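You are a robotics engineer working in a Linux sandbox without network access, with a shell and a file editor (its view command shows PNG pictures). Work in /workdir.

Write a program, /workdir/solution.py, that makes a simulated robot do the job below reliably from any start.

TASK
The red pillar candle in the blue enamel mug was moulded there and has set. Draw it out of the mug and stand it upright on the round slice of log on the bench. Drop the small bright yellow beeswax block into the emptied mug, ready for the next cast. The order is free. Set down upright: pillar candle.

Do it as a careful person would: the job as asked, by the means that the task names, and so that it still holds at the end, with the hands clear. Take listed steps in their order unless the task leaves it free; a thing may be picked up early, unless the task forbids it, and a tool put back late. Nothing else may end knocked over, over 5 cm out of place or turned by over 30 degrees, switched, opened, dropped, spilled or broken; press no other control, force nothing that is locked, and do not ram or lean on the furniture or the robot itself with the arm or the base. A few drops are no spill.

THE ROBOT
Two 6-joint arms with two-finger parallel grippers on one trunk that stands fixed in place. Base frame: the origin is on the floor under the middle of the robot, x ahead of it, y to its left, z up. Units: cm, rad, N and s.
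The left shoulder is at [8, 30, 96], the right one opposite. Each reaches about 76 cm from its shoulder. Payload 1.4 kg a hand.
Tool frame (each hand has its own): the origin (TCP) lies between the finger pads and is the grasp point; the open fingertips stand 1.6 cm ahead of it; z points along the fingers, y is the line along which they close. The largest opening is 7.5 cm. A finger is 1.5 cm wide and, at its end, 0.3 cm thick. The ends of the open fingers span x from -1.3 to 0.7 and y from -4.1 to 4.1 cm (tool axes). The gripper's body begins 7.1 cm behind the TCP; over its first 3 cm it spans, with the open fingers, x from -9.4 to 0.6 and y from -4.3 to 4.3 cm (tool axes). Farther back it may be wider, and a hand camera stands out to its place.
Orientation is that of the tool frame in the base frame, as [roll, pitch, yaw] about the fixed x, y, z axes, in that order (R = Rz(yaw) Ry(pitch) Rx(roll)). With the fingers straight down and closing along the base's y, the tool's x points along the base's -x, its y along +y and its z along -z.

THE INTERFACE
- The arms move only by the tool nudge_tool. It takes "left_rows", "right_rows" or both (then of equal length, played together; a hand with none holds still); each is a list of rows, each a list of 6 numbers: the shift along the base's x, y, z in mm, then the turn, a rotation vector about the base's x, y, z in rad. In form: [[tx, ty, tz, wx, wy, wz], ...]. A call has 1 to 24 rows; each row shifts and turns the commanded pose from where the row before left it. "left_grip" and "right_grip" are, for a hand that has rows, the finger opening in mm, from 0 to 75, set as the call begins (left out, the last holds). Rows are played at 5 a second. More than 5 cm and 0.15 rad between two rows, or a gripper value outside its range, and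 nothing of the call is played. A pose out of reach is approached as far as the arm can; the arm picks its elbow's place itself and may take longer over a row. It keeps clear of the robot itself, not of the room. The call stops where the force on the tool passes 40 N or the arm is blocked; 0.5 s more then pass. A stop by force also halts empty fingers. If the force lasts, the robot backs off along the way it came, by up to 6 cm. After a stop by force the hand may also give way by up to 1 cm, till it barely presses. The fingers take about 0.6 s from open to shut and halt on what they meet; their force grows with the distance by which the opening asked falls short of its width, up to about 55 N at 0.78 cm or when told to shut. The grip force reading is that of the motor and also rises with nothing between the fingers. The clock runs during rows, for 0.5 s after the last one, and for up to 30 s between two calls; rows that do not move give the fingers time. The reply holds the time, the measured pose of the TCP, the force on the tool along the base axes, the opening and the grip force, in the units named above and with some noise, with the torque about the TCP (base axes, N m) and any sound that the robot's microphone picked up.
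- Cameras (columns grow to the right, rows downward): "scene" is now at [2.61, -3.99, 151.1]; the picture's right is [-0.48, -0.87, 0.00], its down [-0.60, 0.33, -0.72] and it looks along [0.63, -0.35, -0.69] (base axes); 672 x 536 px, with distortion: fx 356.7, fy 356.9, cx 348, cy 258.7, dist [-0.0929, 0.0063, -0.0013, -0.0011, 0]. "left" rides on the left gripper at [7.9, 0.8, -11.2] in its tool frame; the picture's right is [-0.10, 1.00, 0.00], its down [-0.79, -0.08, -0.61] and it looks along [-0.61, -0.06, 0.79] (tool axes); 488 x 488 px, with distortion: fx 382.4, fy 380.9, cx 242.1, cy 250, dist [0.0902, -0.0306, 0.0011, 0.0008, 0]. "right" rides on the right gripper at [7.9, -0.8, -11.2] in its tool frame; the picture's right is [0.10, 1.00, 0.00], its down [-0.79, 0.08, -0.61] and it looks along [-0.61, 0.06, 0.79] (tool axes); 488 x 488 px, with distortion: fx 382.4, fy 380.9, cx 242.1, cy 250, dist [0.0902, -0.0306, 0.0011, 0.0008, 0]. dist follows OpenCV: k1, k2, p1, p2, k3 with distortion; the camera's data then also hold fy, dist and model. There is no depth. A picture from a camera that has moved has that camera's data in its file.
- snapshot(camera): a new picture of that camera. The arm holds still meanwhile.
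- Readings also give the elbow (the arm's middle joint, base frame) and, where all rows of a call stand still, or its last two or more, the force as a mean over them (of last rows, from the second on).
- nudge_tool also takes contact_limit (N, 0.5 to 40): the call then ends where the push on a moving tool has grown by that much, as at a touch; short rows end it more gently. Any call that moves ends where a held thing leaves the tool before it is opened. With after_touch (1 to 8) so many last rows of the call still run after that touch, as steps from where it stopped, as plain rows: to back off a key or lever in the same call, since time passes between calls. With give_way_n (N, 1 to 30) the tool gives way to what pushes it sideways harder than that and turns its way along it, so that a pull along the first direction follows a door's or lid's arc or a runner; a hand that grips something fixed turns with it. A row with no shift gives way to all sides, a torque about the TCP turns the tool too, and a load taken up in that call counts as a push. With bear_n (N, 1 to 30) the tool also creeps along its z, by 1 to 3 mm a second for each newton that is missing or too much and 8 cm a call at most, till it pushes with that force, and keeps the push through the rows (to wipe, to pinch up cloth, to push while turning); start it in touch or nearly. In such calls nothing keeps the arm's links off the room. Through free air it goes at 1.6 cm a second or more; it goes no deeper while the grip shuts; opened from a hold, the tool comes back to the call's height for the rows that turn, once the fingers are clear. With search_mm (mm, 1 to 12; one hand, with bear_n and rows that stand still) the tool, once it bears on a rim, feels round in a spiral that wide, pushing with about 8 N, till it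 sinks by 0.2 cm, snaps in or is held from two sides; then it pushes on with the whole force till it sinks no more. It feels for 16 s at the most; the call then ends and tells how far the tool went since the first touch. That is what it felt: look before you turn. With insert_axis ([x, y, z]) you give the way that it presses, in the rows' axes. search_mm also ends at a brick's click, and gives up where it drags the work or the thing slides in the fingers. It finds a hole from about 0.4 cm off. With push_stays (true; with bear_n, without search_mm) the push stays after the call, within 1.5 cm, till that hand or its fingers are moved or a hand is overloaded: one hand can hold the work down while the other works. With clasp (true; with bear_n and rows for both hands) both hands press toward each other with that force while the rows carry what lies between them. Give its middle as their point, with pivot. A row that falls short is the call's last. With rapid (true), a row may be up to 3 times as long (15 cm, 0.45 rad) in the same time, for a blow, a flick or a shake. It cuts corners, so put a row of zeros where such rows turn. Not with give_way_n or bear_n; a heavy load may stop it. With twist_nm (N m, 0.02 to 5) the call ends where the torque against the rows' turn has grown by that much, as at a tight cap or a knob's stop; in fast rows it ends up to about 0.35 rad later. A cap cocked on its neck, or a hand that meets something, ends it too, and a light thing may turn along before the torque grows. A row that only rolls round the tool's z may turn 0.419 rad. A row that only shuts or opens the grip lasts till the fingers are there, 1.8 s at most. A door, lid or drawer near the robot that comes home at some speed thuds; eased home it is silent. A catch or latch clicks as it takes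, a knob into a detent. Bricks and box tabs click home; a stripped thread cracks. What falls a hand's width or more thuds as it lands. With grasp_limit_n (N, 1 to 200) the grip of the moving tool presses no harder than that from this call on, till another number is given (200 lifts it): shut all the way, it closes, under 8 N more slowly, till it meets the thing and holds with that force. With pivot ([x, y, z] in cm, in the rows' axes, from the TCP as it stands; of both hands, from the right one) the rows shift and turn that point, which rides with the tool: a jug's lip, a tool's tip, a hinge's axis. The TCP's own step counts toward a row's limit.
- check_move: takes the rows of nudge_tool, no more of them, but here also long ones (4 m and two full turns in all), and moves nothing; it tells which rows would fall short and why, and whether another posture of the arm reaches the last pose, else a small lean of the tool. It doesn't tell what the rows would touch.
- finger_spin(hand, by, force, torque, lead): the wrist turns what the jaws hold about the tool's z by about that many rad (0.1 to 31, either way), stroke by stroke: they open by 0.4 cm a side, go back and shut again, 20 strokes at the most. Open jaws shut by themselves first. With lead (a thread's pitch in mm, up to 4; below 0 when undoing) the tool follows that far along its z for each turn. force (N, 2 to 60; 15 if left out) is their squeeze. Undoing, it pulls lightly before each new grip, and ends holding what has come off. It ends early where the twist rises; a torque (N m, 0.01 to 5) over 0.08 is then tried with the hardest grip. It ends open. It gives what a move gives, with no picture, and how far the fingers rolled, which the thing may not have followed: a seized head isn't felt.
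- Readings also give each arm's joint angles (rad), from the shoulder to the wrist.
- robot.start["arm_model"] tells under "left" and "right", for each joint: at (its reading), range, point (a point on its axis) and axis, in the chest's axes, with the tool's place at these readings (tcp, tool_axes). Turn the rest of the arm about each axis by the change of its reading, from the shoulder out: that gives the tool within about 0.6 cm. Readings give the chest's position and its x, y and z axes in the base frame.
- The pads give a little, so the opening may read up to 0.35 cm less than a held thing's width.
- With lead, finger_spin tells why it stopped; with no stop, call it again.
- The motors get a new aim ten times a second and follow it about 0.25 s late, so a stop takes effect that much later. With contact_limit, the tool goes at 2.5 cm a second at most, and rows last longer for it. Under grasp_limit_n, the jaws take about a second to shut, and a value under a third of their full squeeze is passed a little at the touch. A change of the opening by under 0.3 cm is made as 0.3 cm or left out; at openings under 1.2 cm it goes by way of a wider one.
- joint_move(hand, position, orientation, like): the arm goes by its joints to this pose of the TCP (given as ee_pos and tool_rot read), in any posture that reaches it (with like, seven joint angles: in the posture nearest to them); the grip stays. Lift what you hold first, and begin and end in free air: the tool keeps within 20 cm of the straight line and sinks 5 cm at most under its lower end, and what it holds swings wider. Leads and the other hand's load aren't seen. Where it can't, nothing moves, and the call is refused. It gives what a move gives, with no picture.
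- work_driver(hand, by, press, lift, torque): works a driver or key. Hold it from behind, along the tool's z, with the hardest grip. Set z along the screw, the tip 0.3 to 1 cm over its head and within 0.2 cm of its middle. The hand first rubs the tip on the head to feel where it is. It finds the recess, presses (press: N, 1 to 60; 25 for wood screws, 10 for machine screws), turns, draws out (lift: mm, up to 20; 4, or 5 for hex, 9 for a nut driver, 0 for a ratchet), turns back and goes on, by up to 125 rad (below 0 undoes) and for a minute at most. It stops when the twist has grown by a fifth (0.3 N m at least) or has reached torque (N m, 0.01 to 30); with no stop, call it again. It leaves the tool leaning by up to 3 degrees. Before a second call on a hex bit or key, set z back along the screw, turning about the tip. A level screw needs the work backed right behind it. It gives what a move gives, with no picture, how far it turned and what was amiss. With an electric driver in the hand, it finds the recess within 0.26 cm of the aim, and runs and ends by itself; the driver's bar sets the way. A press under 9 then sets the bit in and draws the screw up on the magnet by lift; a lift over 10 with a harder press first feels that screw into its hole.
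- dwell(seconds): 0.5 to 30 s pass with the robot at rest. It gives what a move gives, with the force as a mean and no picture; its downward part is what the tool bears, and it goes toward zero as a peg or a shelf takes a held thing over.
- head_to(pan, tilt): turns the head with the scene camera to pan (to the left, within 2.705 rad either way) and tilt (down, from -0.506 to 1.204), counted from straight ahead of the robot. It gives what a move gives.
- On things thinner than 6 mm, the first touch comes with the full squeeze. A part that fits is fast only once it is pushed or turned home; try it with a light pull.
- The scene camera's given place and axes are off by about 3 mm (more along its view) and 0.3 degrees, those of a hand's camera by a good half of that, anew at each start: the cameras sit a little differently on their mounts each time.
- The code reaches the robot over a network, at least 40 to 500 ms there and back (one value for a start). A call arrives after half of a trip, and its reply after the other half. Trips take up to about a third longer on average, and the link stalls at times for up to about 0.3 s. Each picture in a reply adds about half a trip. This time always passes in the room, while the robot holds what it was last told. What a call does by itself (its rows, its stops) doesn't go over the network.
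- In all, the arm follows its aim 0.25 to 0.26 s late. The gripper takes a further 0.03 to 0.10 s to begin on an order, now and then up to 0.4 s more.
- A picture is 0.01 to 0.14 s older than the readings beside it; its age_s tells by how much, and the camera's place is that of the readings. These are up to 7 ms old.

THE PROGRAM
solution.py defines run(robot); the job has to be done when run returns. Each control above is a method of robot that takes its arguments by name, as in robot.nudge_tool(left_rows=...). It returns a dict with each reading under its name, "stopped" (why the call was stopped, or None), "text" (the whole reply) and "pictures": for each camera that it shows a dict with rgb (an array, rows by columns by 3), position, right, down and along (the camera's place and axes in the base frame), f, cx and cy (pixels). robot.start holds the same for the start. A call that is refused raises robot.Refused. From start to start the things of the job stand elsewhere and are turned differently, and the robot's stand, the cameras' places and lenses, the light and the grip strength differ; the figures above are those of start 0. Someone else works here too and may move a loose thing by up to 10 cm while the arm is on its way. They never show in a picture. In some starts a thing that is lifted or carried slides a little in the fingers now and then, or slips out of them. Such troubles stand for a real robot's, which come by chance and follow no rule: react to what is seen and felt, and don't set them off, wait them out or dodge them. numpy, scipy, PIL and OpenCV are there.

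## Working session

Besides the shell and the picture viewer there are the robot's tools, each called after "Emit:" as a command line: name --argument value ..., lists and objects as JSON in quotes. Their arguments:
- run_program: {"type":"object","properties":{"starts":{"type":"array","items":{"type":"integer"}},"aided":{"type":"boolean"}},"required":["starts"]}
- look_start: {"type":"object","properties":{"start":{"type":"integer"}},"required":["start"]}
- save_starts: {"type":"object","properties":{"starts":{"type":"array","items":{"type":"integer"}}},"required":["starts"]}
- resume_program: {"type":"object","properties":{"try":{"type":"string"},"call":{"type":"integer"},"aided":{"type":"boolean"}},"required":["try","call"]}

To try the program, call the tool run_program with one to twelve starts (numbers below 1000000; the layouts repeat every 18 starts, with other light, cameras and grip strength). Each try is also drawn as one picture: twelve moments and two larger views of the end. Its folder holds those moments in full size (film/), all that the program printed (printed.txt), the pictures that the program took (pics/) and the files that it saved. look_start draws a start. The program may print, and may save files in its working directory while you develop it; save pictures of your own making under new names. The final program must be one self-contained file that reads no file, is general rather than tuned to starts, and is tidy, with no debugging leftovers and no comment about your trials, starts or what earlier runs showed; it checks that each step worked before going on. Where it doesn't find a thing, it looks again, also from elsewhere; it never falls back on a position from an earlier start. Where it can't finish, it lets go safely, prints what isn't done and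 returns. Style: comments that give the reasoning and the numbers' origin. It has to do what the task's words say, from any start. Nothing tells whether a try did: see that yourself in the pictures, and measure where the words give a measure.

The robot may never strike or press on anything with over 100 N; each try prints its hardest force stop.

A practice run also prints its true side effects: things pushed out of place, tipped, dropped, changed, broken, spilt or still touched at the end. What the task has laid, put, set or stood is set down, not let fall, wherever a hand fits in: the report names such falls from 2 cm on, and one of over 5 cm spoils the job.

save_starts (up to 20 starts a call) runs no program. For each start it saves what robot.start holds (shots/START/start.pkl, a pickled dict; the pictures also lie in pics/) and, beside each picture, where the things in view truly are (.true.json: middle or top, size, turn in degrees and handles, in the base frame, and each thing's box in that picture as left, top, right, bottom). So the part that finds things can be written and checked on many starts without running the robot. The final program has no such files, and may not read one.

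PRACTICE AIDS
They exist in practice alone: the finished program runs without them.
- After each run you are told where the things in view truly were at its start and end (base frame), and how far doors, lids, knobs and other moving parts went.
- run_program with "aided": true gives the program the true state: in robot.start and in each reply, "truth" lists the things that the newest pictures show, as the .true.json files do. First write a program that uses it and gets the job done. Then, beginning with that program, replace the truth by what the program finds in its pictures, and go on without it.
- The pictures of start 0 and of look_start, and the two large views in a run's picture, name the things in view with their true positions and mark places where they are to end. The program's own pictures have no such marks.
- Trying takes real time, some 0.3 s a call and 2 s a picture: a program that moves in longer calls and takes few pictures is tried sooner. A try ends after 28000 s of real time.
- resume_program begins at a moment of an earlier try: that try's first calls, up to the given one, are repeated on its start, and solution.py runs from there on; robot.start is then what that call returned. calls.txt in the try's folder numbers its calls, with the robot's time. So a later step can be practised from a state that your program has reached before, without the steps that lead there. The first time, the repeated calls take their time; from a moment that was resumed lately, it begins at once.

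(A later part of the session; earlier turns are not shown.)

View /workdir/pics/sheet0.png

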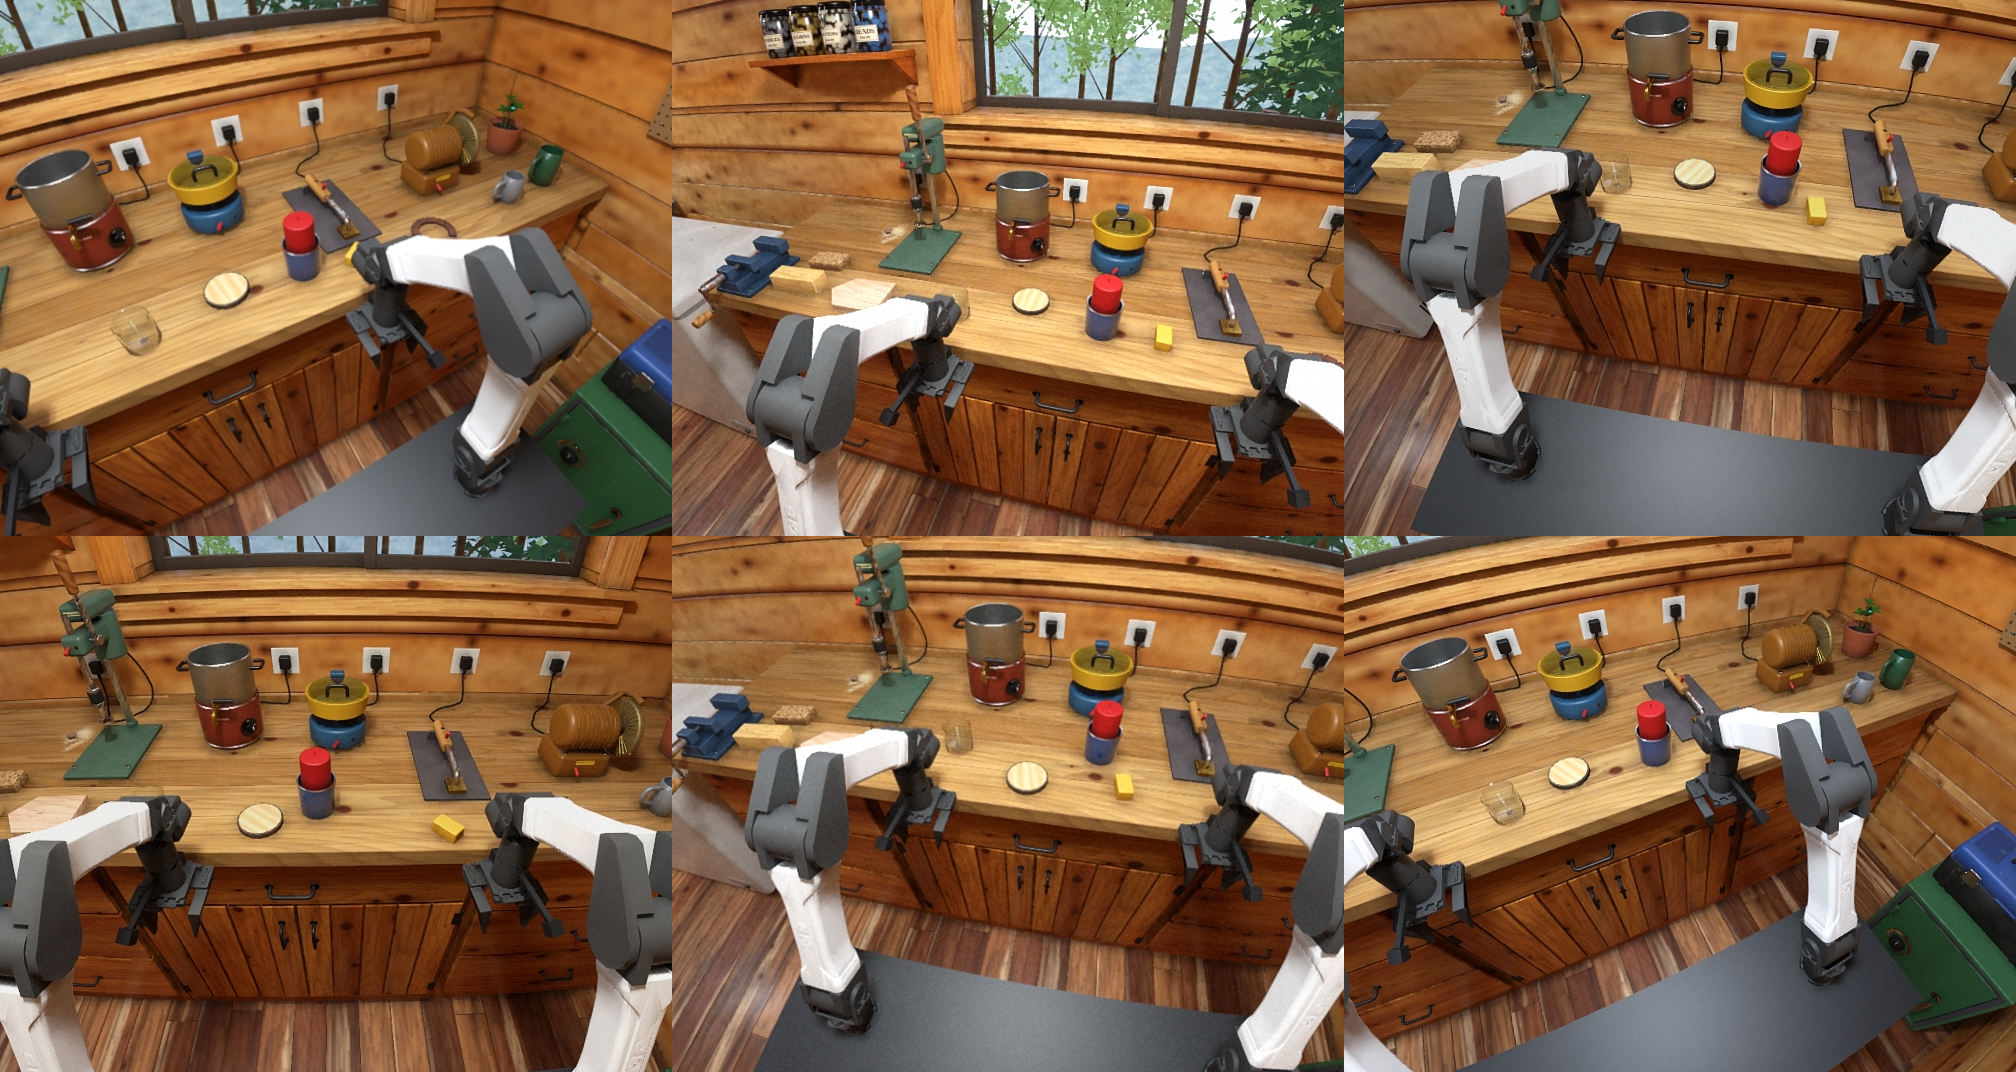

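```bash
cd /workdir; cat > kin.py <<'EOF'
import numpy as np, pickle
from scipy.spatial.transform import Rotation as Rot
from scipy.optimize import least_squares
class Arm:
    def __init__(s, start, side):
        m=start['arm_model'][side]
        s.idx=[i for i in range(7) if np.linalg.norm(m['axis'][i])>0.5]
        s.at=np.array(m['at'])[s.idx]; s.rng=np.array(m['range'])[s.idx]
        c=np.array(start['chest position'])
        s.pt=np.array(m['point'])[s.idx]+c; s.ax=np.array(m['axis'])[s.idx]
        s.ax/=np.linalg.norm(s.ax,axis=1)[:,None]
        s.tcp=np.array(m['tcp'])+c; s.R=np.array(m['tool_axes']).T
    def fk(s,q,full=False):
        R=np.eye(3); t=np.zeros(3); pts=[];axs=[]
        for p,a,d in zip(s.pt,s.ax,q-s.at):
            pts.append(R@p+t); axs.append(R@a)
            K=np.array([[0,-a[2],a[1]],[a[2],0,-a[0]],[-a[1],a[0],0]])
            r=np.eye(3)+np.sin(d)*K+(1-np.cos(d))*K@K
            t=R@(p-r@p)+t; R=R@r
        if full: return R@s.tcp+t,R@s.R,np.array(pts),np.array(axs)
        return R@s.tcp+t,R@s.R
    def ik(s,p,R,q0=None,it=60):
        q=(s.at if q0 is None else q0).copy()
        for i in range(it):
            pp,RR,pts,axs=s.fk(q,True)
            e=np.r_[p-pp,20*Rot.from_matrix(R@RR.T).as_rotvec()]
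            if np.linalg.norm(e)<0.01: break
            J=np.vstack([np.cross(axs,pp-pts).T,20*axs.T])
            dq=np.linalg.solve(J.T@J+1.0*np.eye(6),J.T@e)
            dq*=min(1,0.4/np.abs(dq).max())
            q=np.clip(q+dq,s.rng[:,0],s.rng[:,1])
        return q,np.linalg.norm(e)
def tool(head,pitch,roll=0):
    "fingers point toward heading, pitch below level; camera side under"
    z=np.array([np.cos(head)*np.cos(pitch),np.sin(head)*np.cos(pitch),-np.sin(pitch)])
    y=np.array([-np.sin(head),np.cos(head),0]); x=np.cross(y,z)
    return np.c_[x,y,z]@Rot.from_rotvec([0,0,roll]).as_matrix()
EOF
python3 -c "
from kin import *
import cv2
d=pickle.load(open('shots/1/start.pkl','rb'))
A=Arm(d,'right')
np.set_printoptions(precision=2,suppress=True,linewidth=150)
print(A.pt,A.ax,A.rng)
for z in (94,101,104,114,120):
  row=[]
  for pitch in (0,10,20,30,40,50,60,70,80,90):
    ok=[]
    q=None
    for r in np.arange(30,82,1.):
        q,e=A.ik(np.array([6+r,-30,z]),tool(0,np.radians(pitch)),q)
        if e<0.05: ok.append(r)
    row.append(f'{pitch}:{min(ok):.0f}-{max(ok):.0f}')
  print(z,row)
ims=[]
for s in (0,3,7,12,13,17):
    import json
    d=pickle.load(open(f'shots/{s}/start.pkl','rb'))
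    t=json.load(open(f'shots/{s}/pics/000_scene.true.json'))
    b=[o for o in t['things'] if o['name']=='enamel mug'][0]['box']
    cx,cy=(b[0]+b[2])//2,(b[1]+b[3])//2-10
    ims.append(cv2.resize(d['pictures']['scene']['rgb'][cy-50:cy+50,cx-40:cx+40],None,fx=4,fy=4,interpolation=cv2.INTER_CUBIC))
cv2.imwrite('pics/z.png',np.hstack(ims)[...,::-1])
"
```

```text
[[  5.99 -30.02  91.9 ]
 [  7.99 -30.03  95.99]
 [ 19.88 -30.07 119.56]
 [ 44.08 -30.16 112.46]
 [ 48.03 -30.18 105.05]
 [ 44.08 -30.14 101.53]] [[ 0.    0.    1.  ]
 [ 0.    1.    0.  ]
 [ 0.    1.    0.  ]
 [ 0.    1.    0.  ]
 [-1.    0.    0.  ]
 [-0.    0.01 -1.  ]] [[-2.58  3.02]
 [-1.54  2.06]
 [ 0.03  3.05]
 [-1.54  1.54]
 [ 0.03  3.11]
 [-2.06  2.06]]
94 ['0:35-77', '10:31-76', '20:30-73', '30:30-70', '40:30-66', '50:30-62', '60:30-57', '70:30-52', '80:30-48', '90:30-42']
101 ['0:30-76', '10:30-74', '20:30-71', '30:30-67', '40:30-63', '50:30-58', '60:30-53', '70:30-48', '80:30-42', '90:30-33']Traceback (most recent call last):
  File "<string>", line 16, in <module>
    row.append(f'{pitch}:{min(ok):.0f}-{max(ok):.0f}')
                          ~~~^^^^
ValueError: min() iterable argument is empty
```

View /workdir/pics/z.png

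```text
The path /workdir/pics/z.png does not exist. Please provide a valid path.
```

```bash
cd /workdir; python3 -c "
from kin import *
import cv2,json
d=pickle.load(open('shots/1/start.pkl','rb'))
A=Arm(d,'right')
np.set_printoptions(precision=2,suppress=True,linewidth=150)
for z in (94,101,104,114,120):
  row=[]
  for pitch in (-10,0,10,20,30,40,50,60,70,80,90):
    ok=[]
    q=None
    for r in np.arange(30,82,1.):
        q,e=A.ik(np.array([6+r,-30,z]),tool(0,np.radians(pitch)),q)
        if e<0.05: ok.append(r)
    if ok: row.append(f'{pitch}:{min(ok):.0f}-{max(ok):.0f}')
  print(z,row)
ims=[]
for s in range(18):
    t=json.load(open(f'shots/{s}/pics/000_scene.true.json'))
    P={}
    for o in t['things']:
        if o['centre'][2]>90: P[o['name']]=np.array(o['centre'][:2])
    f=lambda n:(round(np.linalg.norm(P[n]-[6,30]),1).item(),round(np.linalg.norm(P[n]-[6,-30]),1).item()) if n in P else None
    print(s,'candle L,R',f('pillar candle'),'log',f('plain log slice'),'block',f('beeswax block'))
for s in (0,3,7,12,13,17):
    d=pickle.load(open(f'shots/{s}/start.pkl','rb'))
    t=json.load(open(f'shots/{s}/pics/000_scene.true.json'))
    b=[o for o in t['things'] if o['name']=='enamel mug'][0]['box']
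    cx,cy=(b[0]+b[2])//2,(b[1]+b[3])//2-10
    ims.append(cv2.resize(d['pictures']['scene']['rgb'][cy-50:cy+50,cx-40:cx+40],None,fx=4,fy=4,interpolation=cv2.INTER_CUBIC))
cv2.imwrite('pics/z.png',np.hstack(ims)[...,::-1])
"
```

```text
94 ['-10:54-78', '0:35-77', '10:31-76', '20:30-73', '30:30-70', '40:30-66', '50:30-62', '60:30-57', '70:30-52', '80:30-48', '90:30-42']
101 ['-10:34-77', '0:30-76', '10:30-74', '20:30-71', '30:30-67', '40:30-63', '50:30-58', '60:30-53', '70:30-48', '80:30-42', '90:30-33']
104 ['-10:30-77', '0:30-76', '10:30-73', '20:30-70', '30:30-66', '40:30-61', '50:30-56', '60:30-51', '70:30-46', '80:30-38']
114 ['-10:30-74', '0:30-72', '10:30-69', '20:30-64', '30:30-59', '40:30-53', '50:30-47', '60:30-39']
120 ['-10:30-72', '0:30-69', '10:30-65', '20:30-59', '30:30-53', '40:30-46', '50:30-36']
0 candle L,R (74.3, 52.5) log (64.5, 59.2) block (81.9, 49.4)
1 candle L,R (69.8, 68.0) log (69.3, 82.4) block (76.6, 62.5)
2 candle L,R (70.7, 64.5) log (66.0, 75.9) block (71.5, 56.7)
3 candle L,R (67.0, 71.0) log (59.2, 74.4) block (75.5, 54.1)
4 candle L,R (74.3, 68.4) log (56.5, 66.1) block (68.0, 55.8)
5 candle L,R (77.1, 57.6) log (67.5, 66.9) block (82.5, 48.9)
6 candle L,R (70.0, 60.2) log (64.9, 72.5) block (82.1, 51.3)
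7 candle L,R (71.0, 59.7) log (59.5, 63.2) block (82.8, 52.7)
8 candle L,R (67.8, 56.2) log (64.1, 75.6) block (73.3, 49.9)
9 candle L,R (75.0, 58.1) log (70.5, 73.0) block (76.6, 49.7)
10 candle L,R (71.9, 59.3) log (59.6, 64.6) block None
11 candle L,R (67.6, 56.0) log (57.1, 58.9) block (78.2, 51.9)
12 candle L,R (72.3, 59.1) log (67.6, 75.6) block (85.3, 50.5)
13 candle L,R (65.9, 72.6) log (59.5, 83.4) block (64.7, 60.0)
14 candle L,R (68.7, 61.0) log (61.4, 71.4) block (75.5, 59.8)
15 candle L,R (73.9, 58.4) log (61.6, 60.2) block (76.7, 51.4)
16 candle L,R (72.3, 59.1) log (64.5, 73.4) block (79.6, 48.7)
17 candle L,R (78.7, 69.0) log (68.6, 74.0) block (81.9, 54.8)
```

View /workdir/pics/z.png

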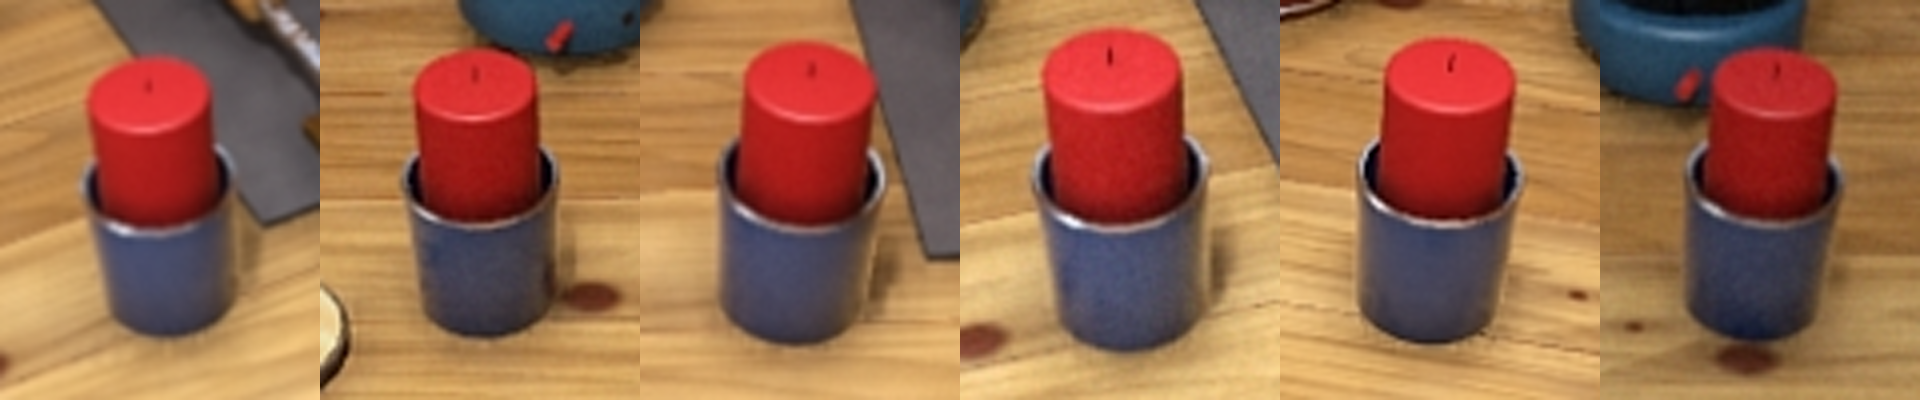

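```bash
cd /workdir; cat > exp_lib.py <<'EOF'
import numpy as np, pickle, time
from scipy.spatial.transform import Rotation as Rot
np.set_printoptions(precision=2,suppress=True,linewidth=170)
def tool(head,pitch,roll=0):
    z=np.array([np.cos(head)*np.cos(pitch),np.sin(head)*np.cos(pitch),-np.sin(pitch)])
    y=np.array([-np.sin(head),np.cos(head),0]); x=np.cross(y,z)
    return np.c_[x,y,z]@Rot.from_rotvec([0,0,roll]).as_matrix()
class H:
    def __init__(s,robot,side):
        s.r=robot;s.side=side;s.last=robot.start
        s.p,s.R=s.meas()
    def meas(s):
        return np.array(s.last[s.side+'_ee_pos']),Rot.from_euler('xyz',s.last[s.side+'_tool_rot']).as_matrix()
    def go(s,p,R=None,grip=None,step=3.,pad=0,**k):
        R=s.R if R is None else R
        d=np.array(p)-s.p; w=Rot.from_matrix(R@s.R.T).as_rotvec()
        n=int(max(1,np.ceil(np.linalg.norm(d)/step),np.ceil(np.linalg.norm(w)/0.12)))
        rows=[list(np.r_[d*10/n,w/n])]*n+[[0]*6]*pad
        for i in range(0,len(rows),24):
            a={s.side+'_rows':rows[i:i+24]}
            if grip is not None: a[s.side+'_grip']=grip
            s.last=s.r.nudge_tool(**a,**k)
        s.p=np.array(p,float);s.R=R
        s.show()
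        return s.last
    def show(s):
        o=s.last;mp,mR=s.meas()
        print(f"t={o['time']} cmd",s.p,'err',mp-s.p,np.degrees(Rot.from_matrix(mR@s.R.T).as_rotvec()),'F',o[s.side+'_force'],'w',o[s.side+'_width'],o[s.side+'_grasp_force'],o['stopped'],list(o.get('pictures',{})))
def truth(o,name):
    for t in things(o):
        if t['name']==name and t['centre'][2]>85: return t
def things(o):
    t=o['truth']
    return t['things'] if isinstance(t,dict) else t
EOF
cat exp_lib.py > solution.py; cat >> solution.py <<'EOF'
def run(robot):
    print(robot.start['truth'])
    c=np.array(truth(robot.start,'pillar candle')['centre'])
    h=H(robot,'right')
    hd=np.arctan2(c[1]+30,c[0]-6); u=np.array([np.cos(hd),np.sin(hd),0])
    o=h.go([30,-30,98],tool(0,np.radians(75)))
    print(o['text']); print(o.keys())
    R=tool(hd,np.radians(15))
    g=np.array([c[0],c[1],104.])
    h.go(g-u*18+[0,0,4],R)
    h.go(g-u*8,R,pad=2)
    robot.snapshot(camera='right');robot.snapshot(camera='scene')
    h.go(g-u*4,R,pad=2)
    o=robot.snapshot(camera='right');print(o['text'],o.keys())
    h.go(g+u*0.5,R,pad=2,step=1)
    robot.snapshot(camera='right');robot.snapshot(camera='scene')
    h.go(h.p,grip=0,pad=5)
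    for i in range(5):
        h.go(h.p+[0,0,1 if i<3 else 4],pad=2,step=1)
        o=robot.snapshot(camera='scene')
        print(truth(o,'pillar candle'),truth(o,'enamel mug'))
    robot.snapshot(camera='right')
EOF
```

```text
(no output)
```

Emit:
run_program --starts '[0]' --aided true

```text
start 0: the program ran to its end; ended at 24 s after 22 calls; force stops 0; side effects: none; picture: runs/003_start0/film.png
truly, at the start (base frame, cm): pillar candle middle [58.0, -23.1, 99.6], turned -90.0 degrees; plain log slice middle [59.9, -5.5, 92.7], turned 13.0 degrees; beeswax block middle [55.1, -35.5, 93.5], turned -56.0 degrees; enamel mug middle [59.9, -23.1, 96.3], turned 0.0 degrees; wicked candle jar middle [55.0, 12.9, 95.5], turned -90.0 degrees; old horseshoe middle [54.7, -58.0, 92.5], turned -90.0 degrees
truly, at the end (base frame, cm): pillar candle middle [56.9, -23.2, 99.6], turned -96.0 degrees; plain log slice middle [59.9, -5.5, 92.7], turned 13.0 degrees; beeswax block middle [55.1, -35.5, 93.5], turned -56.0 degrees; enamel mug middle [59.2, -23.3, 96.3], turned -1.0 degrees; electric branding iron middle [74.2, -38.0, 95.6], turned 0.0 degrees; wicked candle jar middle [55.0, 12.9, 95.5], turned -90.0 degrees; tumbler lid middle [87.5, -10.0, 107.2], turned to -0.0 degrees (shut 0.0, open 100.0); stone tumbler middle [89.2, -10.0, 99.9], turned -90.0 degrees
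truly, parts that move: tumbler lid turns from 0 (shut) to 100 (open) degrees: -0 at the start, -0 to -0 on the way, -0 at the end; craft drawer slides from 0 (shut) to 420 (open) mm: 0 at the start, 0 to 0 on the way, 0 at the end; branding iron switch turns from 0 (shut) to 50 (open) degrees: -0 at the start, -0 to -0 on the way, -0 at the end; tumbler switch turns from 0 (shut) to 50 (open) degrees: 0 at the start, 0 to 0 on the way, 0 at the end; wax melter dial turns from 0 (shut) to 90 (open) degrees: 0 at the start, 0 to 0 on the way, 0 at the end
 dict_keys(['stopped', 'text', 'taken', 'truth', 'pictures'])
t=10.8 cmd [ 58.5  -23.03 104.  ] err [-0.29  0.    0.06] [0.25 0.09 0.1 ] F [-4.4, -0.3, -0.7] w 7.51 0.0 None []
t=13.8 cmd [ 58.5  -23.03 104.  ] err [-0.24 -0.03  0.05] [0.33 0.04 0.03] F [-3.3, -0.7, 0.4] w 6.35 55.3 None []
t=15.1 cmd [ 58.5  -23.03 105.  ] err [-0.33  0.   -0.86] [ 0.17  1.23 -0.03] F [-4.5, -1.2, -1.1] w 6.35 55.2 None []
{'name': 'pillar candle', 'centre': [57.9, -23.1, 99.6], 'size': [6.4, 6.4, 14.0], 'yaw': -90.0, 'tilt': 1, 'foot_top_z': [92.6, 106.7]} {'name': 'enamel mug', 'centre': [59.9, -23.1, 96.3], 'size': [12.1, 8.2, 8.5], 'yaw': 0.0, 'tilt': 0, 'foot_top_z': [92.0, 100.5], 'handles': [[65.2, -23.1, 96.8]]}
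t=16.8 cmd [ 58.5  -23.03 106.  ] err [-0.43 -0.05 -1.74] [-0.02  2.71  0.03] F [-3.1, -1.1, -2.5] w 6.35 55.1 None []
{'name': 'pillar candle', 'centre': [57.7, -23.1, 99.7], 'size': [6.4, 6.4, 14.0], 'yaw': -90.0, 'tilt': 2, 'foot_top_z': [92.6, 106.8]} {'name': 'enamel mug', 'centre': [59.9, -23.1, 96.3], 'size': [12.1, 8.2, 8.5], 'yaw': 0.0, 'tilt': 0, 'foot_top_z': [92.0, 100.5], 'handles': [[65.2, -23.1, 96.8]]}
t=18.5 cmd [ 58.5  -23.03 107.  ] err [-0.61 -0.08 -2.67] [-0.24  4.3   0.03] F [-1.9, -0.5, -3.3] w 6.35 54.2 None []
{'name': 'pillar candle', 'centre': [57.5, -23.1, 99.7], 'size': [6.4, 6.4, 14.0], 'yaw': -91.0, 'tilt': 3, 'foot_top_z': [92.6, 106.9]} {'name': 'enamel mug', 'centre': [59.5, -23.2, 96.3], 'size': [12.1, 8.2, 8.5], 'yaw': -1.0, 'tilt': 0, 'foot_top_z': [92.0, 100.5], 'handles': [[64.8, -23.3, 96.8]]}
t=20.8 cmd [ 58.5  -23.03 111.  ] err [ 0.1  -0.16 -0.86] [ 0.17  0.83 -0.19] F [1.4, -0.1, 1.4] w 0.0 42.3 stopped in row 4 (right hand): the held thing left the tool; the commanded pose is now the measured one []
{'name': 'pillar candle', 'centre': [56.9, -23.2, 99.6], 'size': [6.4, 6.4, 14.0], 'yaw': -96.0, 'tilt': 0, 'foot_top_z': [92.6, 106.6]} {'name': 'enamel mug', 'centre': [59.2, -23.3, 96.3], 'size': [12.1, 8.2, 8.5], 'yaw': -1.0, 'tilt': 0, 'foot_top_z': [92.0, 100.5], 'handles': [[64.5, -23.4, 96.8]]}
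t=23.1 cmd [ 58.5  -23.03 115.  ] err [ 0.02 -0.1  -0.94] [ 0.19  0.6  -0.08] F [-3.1, -0.8, -3.3] w 0.0 41.8 None []
{'name': 'pillar candle', 'centre': [56.9, -23.2, 99.6], 'size': [6.4, 6.4, 14.0], 'yaw': -96.0, 'tilt': 0, 'foot_top_z': [92.6, 106.6]} {'name': 'enamel mug', 'centre': [59.2, -23.3, 96.3], 'size': [12.1, 8.2, 8.5], 'yaw': -1.0, 'tilt': 0, 'foot_top_z': [92.0, 100.5], 'handles': [[64.5, -23.4, 96.8]]}
```

```bash
cd /workdir; ls -R runs/003_start0; cut -c1-300 runs/003_start0/printed.txt | head -70; cat runs/003_start0/calls.txt | cut -c1-200
```

```text
runs/003_start0:
calls.txt
film
film.png
pics
printed.txt
solution.py

runs/003_start0/film:
00_0s.png
01_6s.png
02_7s.png
03_7s.png
04_11s.png
05_15s.png
06_17s.png
07_19s.png
08_21s.png
09_21s.png
10_23s.png
11_24s.png

runs/003_start0/pics:
000_left.json
000_left.png
000_right.json
000_right.png
000_scene.json
000_scene.png
005_right.json
005_right.png
006_scene.json
006_scene.png
008_right.json
008_right.png
010_right.json
010_right.png
011_scene.json
011_scene.png
014_scene.json
014_scene.png
016_scene.json
016_scene.png
018_scene.json
018_scene.png
020_scene.json
020_scene.png
022_scene.json
022_scene.png
023_right.json
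023_right.png
[{'name': 'pillar candle', 'centre': [58.0, -23.1, 99.6], 'size': [6.4, 6.4, 14.0], 'yaw': -90.0, 'tilt': 0, 'foot_top_z': [92.6, 106.6]}, {'name': 'plain log slice', 'centre': [59.9, -5.5, 92.7], 'size': [10.0, 10.0, 1.4], 'yaw': 13.0, 'tilt': 0, 'foot_top_z': [92.0, 93.4]}, {'name': 'beeswax block
t=1.5 cmd [ 30. -30.  98.] err [-0.18  0.19 -0.4 ] [-0.09  0.27  0.07] F [-2.2, -1.9, -4.0] w 7.51 0.0 None []
time: 1.5
left_ee_pos: [30.83, 30.26, 88.51]
left_tool_rot: [3.136, 0.012, -3.141]
left_force: [0.1, 0.3, -0.1]
left_wrist_torque: [0.03, 0.03, 0.0]
left_width: 7.51
left_grasp_force: 0.0
left_joint angles: [-0.005, 0.136, 0.0, 2.065, 0.929, 1.576, -0.005]
left_elbow: [11.58, 30.0, 122.22]
right_ee_pos: [29.82, -29.81, 97.6]
right_tool_rot: [-3.14, 0.257, -3.14]
right_force: [-2.2, -1.9, -4.0]
right_wrist_torque: [0.01, -0.03, 0.03]
right_width: 7.51
right_grasp_force: 0.0
right_joint angles: [0.009, -0.199, 0.0, 2.007, 1.079, 1.574, 0.005]
right_elbow: [2.8, -30.0, 121.92]
right joints allow a turn about the tool's z of: [2.094, -2.269]
chest position: [0.0, 0.0, 96.01]
chest axes: [[1.0, 0.0, 0.0], [0.0, 1.0, 0.0], [0.0, 0.0, 1.0]]
head pan, tilt: [-0.506, 0.761]
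dict_keys(['stopped', 'text', 'time', 'left_ee_pos', 'left_tool_rot', 'left_force', 'left_wrist_torque', 'left_width', 'left_grasp_force', 'left_joint angles', 'left_elbow', 'right_ee_pos', 'right_tool_rot', 'right_force', 'right_wrist_torque', 'right_width', 'right_grasp_force', 'right_joint angles
t=4.0 cmd [ 40.16 -25.47 108.  ] err [ 0.07 -0.08  0.01] [ 0.2   0.54 -0.08] F [0.9, -0.7, 0.6] w 7.51 0.0 None []
t=6.0 cmd [ 50.07 -24.15 104.  ] err [-0.23  0.03 -0.55] [0.15 0.94 0.15] F [-4.2, -0.3, -0.6] w 7.51 0.0 None []
t=8.3 cmd [ 54.03 -23.63 104.  ] err [-0.35 -0.05 -0.4 ] [0.15 0.94 0.15] F [-4.1, 0.1, -1.6] w 7.51 0.0 None []
taken dict_keys(['stopped', 'text', 'taken', 'truth', 'pictures'])
t=10.8 cmd [ 58.5  -23.03 104.  ] err [-0.29  0.    0.06] [0.25 0.09 0.1 ] F [-4.4, -0.3, -0.7] w 7.51 0.0 None []
t=13.8 cmd [ 58.5  -23.03 104.  ] err [-0.24 -0.03  0.05] [0.33 0.04 0.03] F [-3.3, -0.7, 0.4] w 6.35 55.3 None []
t=15.1 cmd [ 58.5  -23.03 105.  ] err [-0.33  0.   -0.86] [ 0.17  1.23 -0.03] F [-4.5, -1.2, -1.1] w 6.35 55.2 None []
{'name': 'pillar candle', 'centre': [57.9, -23.1, 99.6], 'size': [6.4, 6.4, 14.0], 'yaw': -90.0, 'tilt': 1, 'foot_top_z': [92.6, 106.7]} {'name': 'enamel mug', 'centre': [59.9, -23.1, 96.3], 'size': [12.1, 8.2, 8.5], 'yaw': 0.0, 'tilt': 0, 'foot_top_z': [92.0, 100.5], 'handles': [[65.2, -23.1, 96.8]
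t=16.8 cmd [ 58.5  -23.03 106.  ] err [-0.43 -0.05 -1.74] [-0.02  2.71  0.03] F [-3.1, -1.1, -2.5] w 6.35 55.1 None []
{'name': 'pillar candle', 'centre': [57.7, -23.1, 99.7], 'size': [6.4, 6.4, 14.0], 'yaw': -90.0, 'tilt': 2, 'foot_top_z': [92.6, 106.8]} {'name': 'enamel mug', 'centre': [59.9, -23.1, 96.3], 'size': [12.1, 8.2, 8.5], 'yaw': 0.0, 'tilt': 0, 'foot_top_z': [92.0, 100.5], 'handles': [[65.2, -23.1, 96.8]
t=18.5 cmd [ 58.5  -23.03 107.  ] err [-0.61 -0.08 -2.67] [-0.24  4.3   0.03] F [-1.9, -0.5, -3.3] w 6.35 54.2 None []
{'name': 'pillar candle', 'centre': [57.5, -23.1, 99.7], 'size': [6.4, 6.4, 14.0], 'yaw': -91.0, 'tilt': 3, 'foot_top_z': [92.6, 106.9]} {'name': 'enamel mug', 'centre': [59.5, -23.2, 96.3], 'size': [12.1, 8.2, 8.5], 'yaw': -1.0, 'tilt': 0, 'foot_top_z': [92.0, 100.5], 'handles': [[64.8, -23.3, 96.8
t=20.8 cmd [ 58.5  -23.03 111.  ] err [ 0.1  -0.16 -0.86] [ 0.17  0.83 -0.19] F [1.4, -0.1, 1.4] w 0.0 42.3 stopped in row 4 (right hand): the held thing left the tool; the commanded pose is now the measured one []
{'name': 'pillar candle', 'centre': [56.9, -23.2, 99.6], 'size': [6.4, 6.4, 14.0], 'yaw': -96.0, 'tilt': 0, 'foot_top_z': [92.6, 106.6]} {'name': 'enamel mug', 'centre': [59.2, -23.3, 96.3], 'size': [12.1, 8.2, 8.5], 'yaw': -1.0, 'tilt': 0, 'foot_top_z': [92.0, 100.5], 'handles': [[64.5, -23.4, 96.8
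t=23.1 cmd [ 58.5  -23.03 115.  ] err [ 0.02 -0.1  -0.94] [ 0.19  0.6  -0.08] F [-3.1, -0.8, -3.3] w 0.0 41.8 None []
{'name': 'pillar candle', 'centre': [56.9, -23.2, 99.6], 'size': [6.4, 6.4, 14.0], 'yaw': -96.0, 'tilt': 0, 'foot_top_z': [92.6, 106.6]} {'name': 'enamel mug', 'centre': [59.2, -23.3, 96.3], 'size': [12.1, 8.2, 8.5], 'yaw': -1.0, 'tilt': 0, 'foot_top_z': [92.0, 100.5], 'handles': [[64.5, -23.4, 96.8
1 1.5 s nudge_tool
2 4.0 s nudge_tool
3 6.0 s nudge_tool
4 6.3 s snapshot
5 6.6 s snapshot
6 8.3 s nudge_tool
7 8.5 s snapshot
8 10.8 s nudge_tool
9 11.2 s snapshot
10 11.5 s snapshot
11 13.8 s nudge_tool
12 15.1 s nudge_tool
13 15.3 s snapshot
14 16.8 s nudge_tool
15 17.0 s snapshot
16 18.5 s nudge_tool
17 18.8 s snapshot
18 20.8 s nudge_tool
19 21.1 s snapshot
20 23.1 s nudge_tool
21 23.4 s snapshot
22 23.7 s snapshot
```

View /workdir/runs/003_start0/film.png

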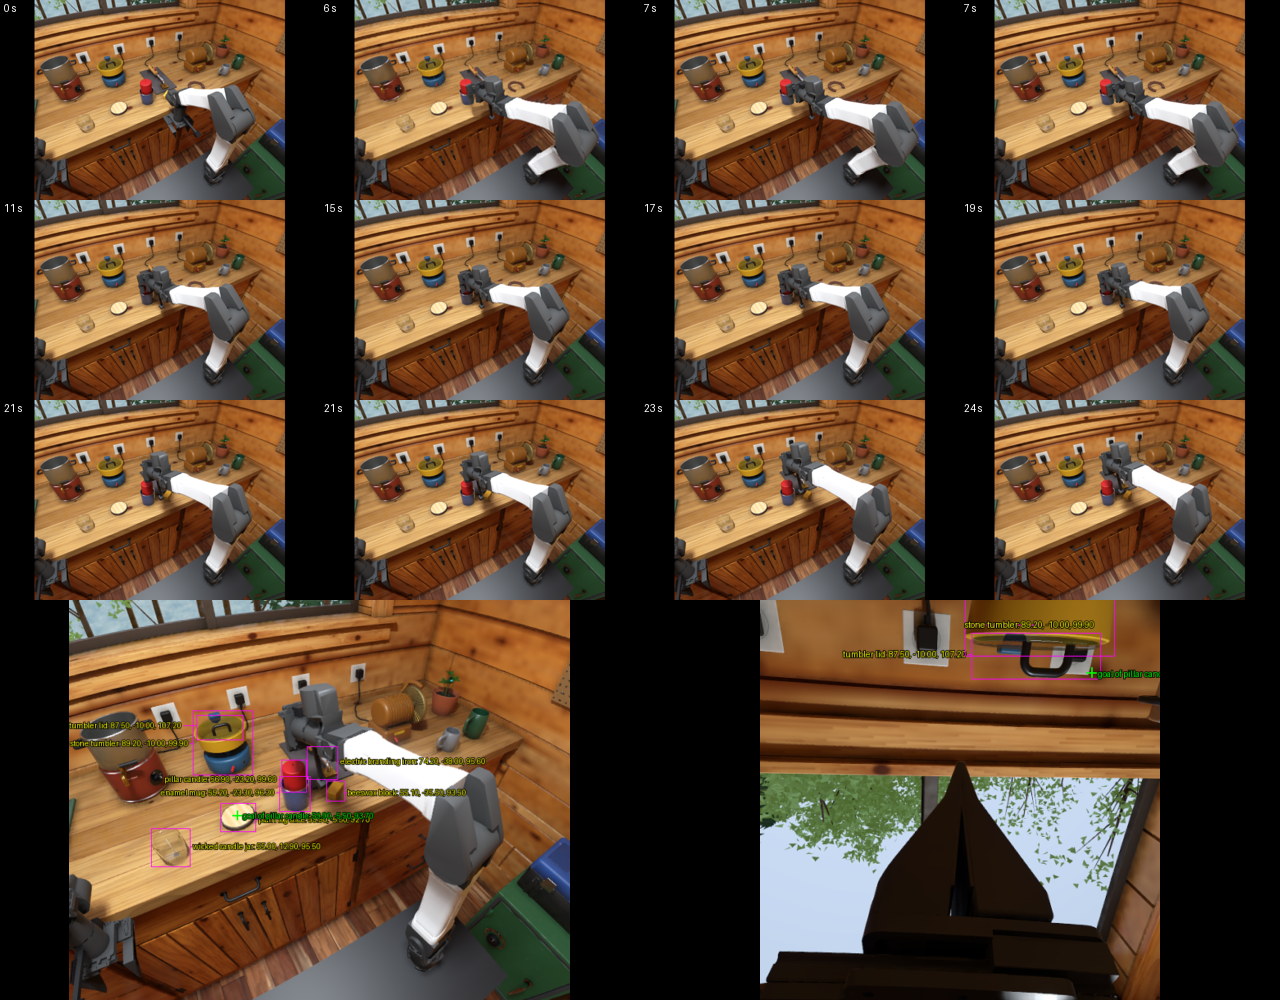

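```bash
cd /workdir; cat > mont.py <<'EOF'
import sys,cv2,numpy as np
def mont(out,files,cols=4,h=488):
    ims=[]
    for f in files:
        im=cv2.imread(f) if isinstance(f,str) else f
        im=cv2.resize(im,(int(im.shape[1]*h/im.shape[0]),h),interpolation=cv2.INTER_CUBIC)
        if isinstance(f,str): cv2.putText(im,f[-34:],(4,14),0,0.5,(0,255,0),1)
        ims.append(im)
    w=max(i.shape[1] for i in ims)
    ims=[np.pad(i,((0,0),(0,w-i.shape[1]),(0,0))) for i in ims]
    while len(ims)%cols: ims.append(np.zeros_like(ims[0]))
    cv2.imwrite(out,np.vstack([np.hstack(ims[i:i+cols]) for i in range(0,len(ims),cols)]))
if __name__=='__main__': mont(sys.argv[1],sys.argv[3:],int(sys.argv[2]))
EOF
cd runs/003_start0/pics; python3 ../../../mont.py ../../../pics/z.png 3 005_right.png 008_right.png 010_right.png 011_scene.png 018_scene.png 020_scene.png
```

```text
(no output)
```

View /workdir/pics/z.png

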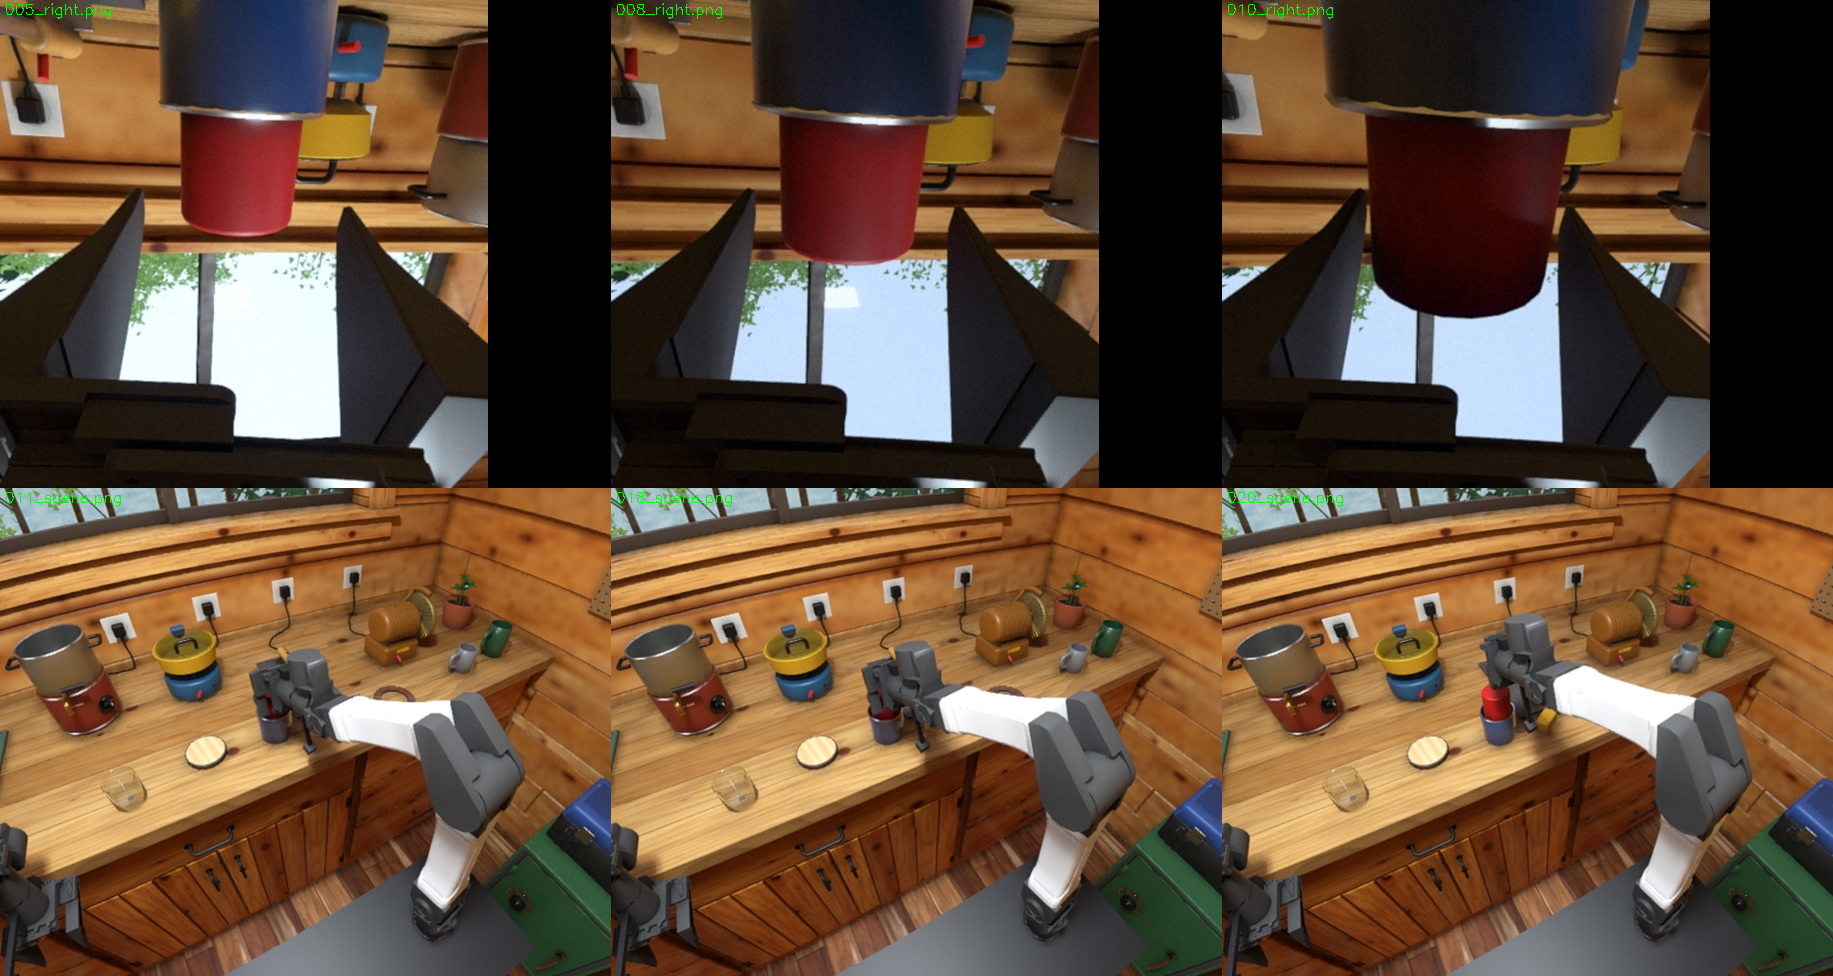

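```bash
cd /workdir; cat exp_lib.py > solution.py; cat >> solution.py <<'EOF'
def tr(o):
    for n in ('pillar candle','enamel mug'):
        t=truth(o,n)
        if t: print('      ',n,t['centre'],t['yaw'],t['tilt'],t['foot_top_z'],end='')
    print()
def run(robot):
    c=np.array(truth(robot.start,'pillar candle')['centre'])
    h=H(robot,'right')
    hd=np.arctan2(c[1]+30,c[0]-6); u=np.array([np.cos(hd),np.sin(hd),0])
    o=h.go([30,-30,98],tool(0,np.radians(75)))
    R=tool(hd,np.radians(10))
    g=np.array([c[0],c[1],103.3])
    h.go(g-u*18+[0,0,4],R)
    h.go(g-u*8,R,pad=2)
    h.go(g+u*1.5,R,pad=2,step=1)
    robot.snapshot(camera='right')
    h.go(h.p,grip=0,pad=5)
    tr(robot.snapshot(camera='right'))
    p0,R0=h.meas()
    print(h.last['right_joint angles'],h.last['right_wrist_torque'])
    for i in range(16):
        mp,mR=h.meas()
        w=Rot.from_matrix(R0@mR.T).as_rotvec()
        d=(p0-mp)*0.7; d[2]=0.7 if i<10 else 1.5
        h.go(h.p+d,Rot.from_rotvec(w*0.8).as_matrix()@h.R,pad=1,step=1)
        print('   meas',h.meas()[0],h.last['right_joint angles'],h.last['right_wrist_torque'])
        tr(robot.snapshot(camera='right'))
        if h.last['stopped']: break
    tr(robot.snapshot(camera='scene'))
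EOF
```

```text
(no output)
```

Emit:
run_program --starts '[0]' --aided true

```text
start 0: the program ran to its end; ended at 32 s after 32 calls; force stops 0; side effects: none; picture: runs/004_start0/film.png
truly, at the start (base frame, cm): pillar candle middle [58.0, -23.1, 99.6], turned -90.0 degrees; plain log slice middle [59.9, -5.5, 92.7], turned 13.0 degrees; beeswax block middle [55.1, -35.5, 93.5], turned -56.0 degrees; enamel mug middle [59.9, -23.1, 96.3], turned 0.0 degrees; wicked candle jar middle [55.0, 12.9, 95.5], turned -90.0 degrees; old horseshoe middle [54.7, -58.0, 92.5], turned -90.0 degrees
truly, at the end (base frame, cm): pillar candle middle [58.0, -23.0, 99.6], turned -93.0 degrees; plain log slice middle [59.9, -5.5, 92.7], turned 13.0 degrees; beeswax block middle [55.1, -35.5, 93.5], turned -56.0 degrees; enamel mug middle [60.0, -23.1, 96.3], turned 0.0 degrees; wicked candle jar middle [55.0, 12.9, 95.5], turned -90.0 degrees; tumbler lid middle [87.5, -10.0, 107.2], turned to -0.0 degrees (shut 0.0, open 100.0); stone tumbler middle [89.2, -10.0, 99.9], turned -90.0 degrees; old horseshoe middle [54.7, -58.0, 92.5], turned -90.0 degrees
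truly, parts that move: tumbler lid turns from 0 (shut) to 100 (open) degrees: -0 at the start, -0 to -0 on the way, -0 at the end; craft drawer slides from 0 (shut) to 420 (open) mm: 0 at the start, 0 to 0 on the way, 0 at the end; wax melter dial turns from 0 (shut) to 90 (open) degrees: 0 at the start, 0 to 0 on the way, 0 at the end
] F [3.6, 0.4, -4.8] w 6.29 54.7 None []
   meas [ 59.15 -22.98 103.66] [0.133, 0.206, 0.0, 1.974, -0.412, 1.574, 0.003] [0.04, -0.15, 0.01]
       pillar candle [57.8, -23.1, 99.7] -90.0 2 [92.6, 106.8]       enamel mug [59.9, -23.1, 96.3] 0.0 0 [92.0, 100.5]
t=22.5 cmd [ 59.53 -22.89 108.2 ] err [-0.36 -0.13 -4.5 ] [-0.85  7.52 -0.14] F [4.5, 0.2, -4.7] w 6.29 54.8 None []
   meas [ 59.17 -23.02 103.7 ] [0.133, 0.206, 0.0, 1.976, -0.414, 1.581, 0.005] [0.01, -0.15, 0.0]
       pillar candle [57.8, -23.2, 99.7] -90.0 2 [92.6, 106.8]       enamel mug [59.9, -23.1, 96.3] 0.0 0 [92.0, 100.5]
t=24.2 cmd [ 59.61 -22.85 108.9 ] err [-0.51 -0.17 -4.93] [-1.1   8.44  0.12] F [0.7, 0.6, -5.0] w 6.29 54.8 None []
   meas [ 59.1  -23.02 103.97] [0.131, 0.201, 0.0, 1.976, -0.414, 1.574, 0.003] [0.07, -0.03, -0.01]
       pillar candle [57.8, -23.1, 100.0] -90.0 1 [92.9, 107.1]       enamel mug [59.9, -23.1, 96.3] 0.0 0 [92.0, 100.5]
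t=25.7 cmd [ 59.73 -22.8  109.6 ] err [-0.62 -0.14 -5.54] [-1.23  9.32  0.21] F [-1.8, -0.2, -7.6] w 6.29 54.2 None []
   meas [ 59.11 -22.94 104.06] [0.133, 0.199, 0.0, 1.974, -0.414, 1.574, 0.003] [0.04, -0.06, 0.02]
       pillar candle [57.8, -23.1, 100.0] -90.0 1 [92.9, 107.1]       enamel mug [59.9, -23.1, 96.3] 0.0 0 [92.0, 100.5]
t=27.2 cmd [ 59.85 -22.82 110.3 ] err [-0.64 -0.16 -5.79] [-1.31  9.55  0.08] F [1.0, 0.2, -5.9] w 6.29 54.8 None []
   meas [ 59.21 -22.98 104.51] [0.133, 0.197, 0.0, 1.969, -0.417, 1.578, 0.003] [-0.03, 0.05, 0.0]
       pillar candle [57.9, -23.1, 100.5] -90.0 1 [93.4, 107.5]       enamel mug [59.9, -23.1, 96.3] 0.0 0 [92.0, 100.5]
t=29.0 cmd [ 59.9 -22.8 111.8] err [-0.39 -0.17 -5.78] [-1.23  9.12 -0.06] F [4.1, 0.5, -4.6] w 6.29 54.8 None []
   meas [ 59.51 -22.97 106.02] [0.133, 0.188, 0.0, 1.93, -0.382, 1.58, 0.005] [0.04, -0.03, 0.04]
       pillar candle [58.3, -23.1, 102.0] -90.0 0 [94.9, 109.0]       enamel mug [60.0, -23.1, 96.3] 0.0 0 [92.0, 100.5]
t=31.5 cmd [ 59.74 -22.8  113.3 ] err [-0.03 -0.11 -0.44] [-0.07  0.8  -0.06] F [-0.6, 0.5, -0.8] w 0.0 39.9 stopped in row 3 (right hand): the held thing left the tool; the commanded pose is now the measured one []
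   meas [ 59.71 -22.91 112.86] [0.131, 0.129, 0.0, 1.855, -0.393, 1.574, 0.007] [-0.01, 0.0, 0.0]
       pillar candle [58.0, -23.0, 99.6] -93.0 0 [92.6, 106.6]       enamel mug [60.0, -23.1, 96.3] 0.0 0 [92.0, 100.5]
       pillar candle [58.0, -23.0, 99.6] -93.0 0 [92.6, 106.6]       enamel mug [60.0, -23.1, 96.3] 0.0 0 [92.0, 100.5]
```

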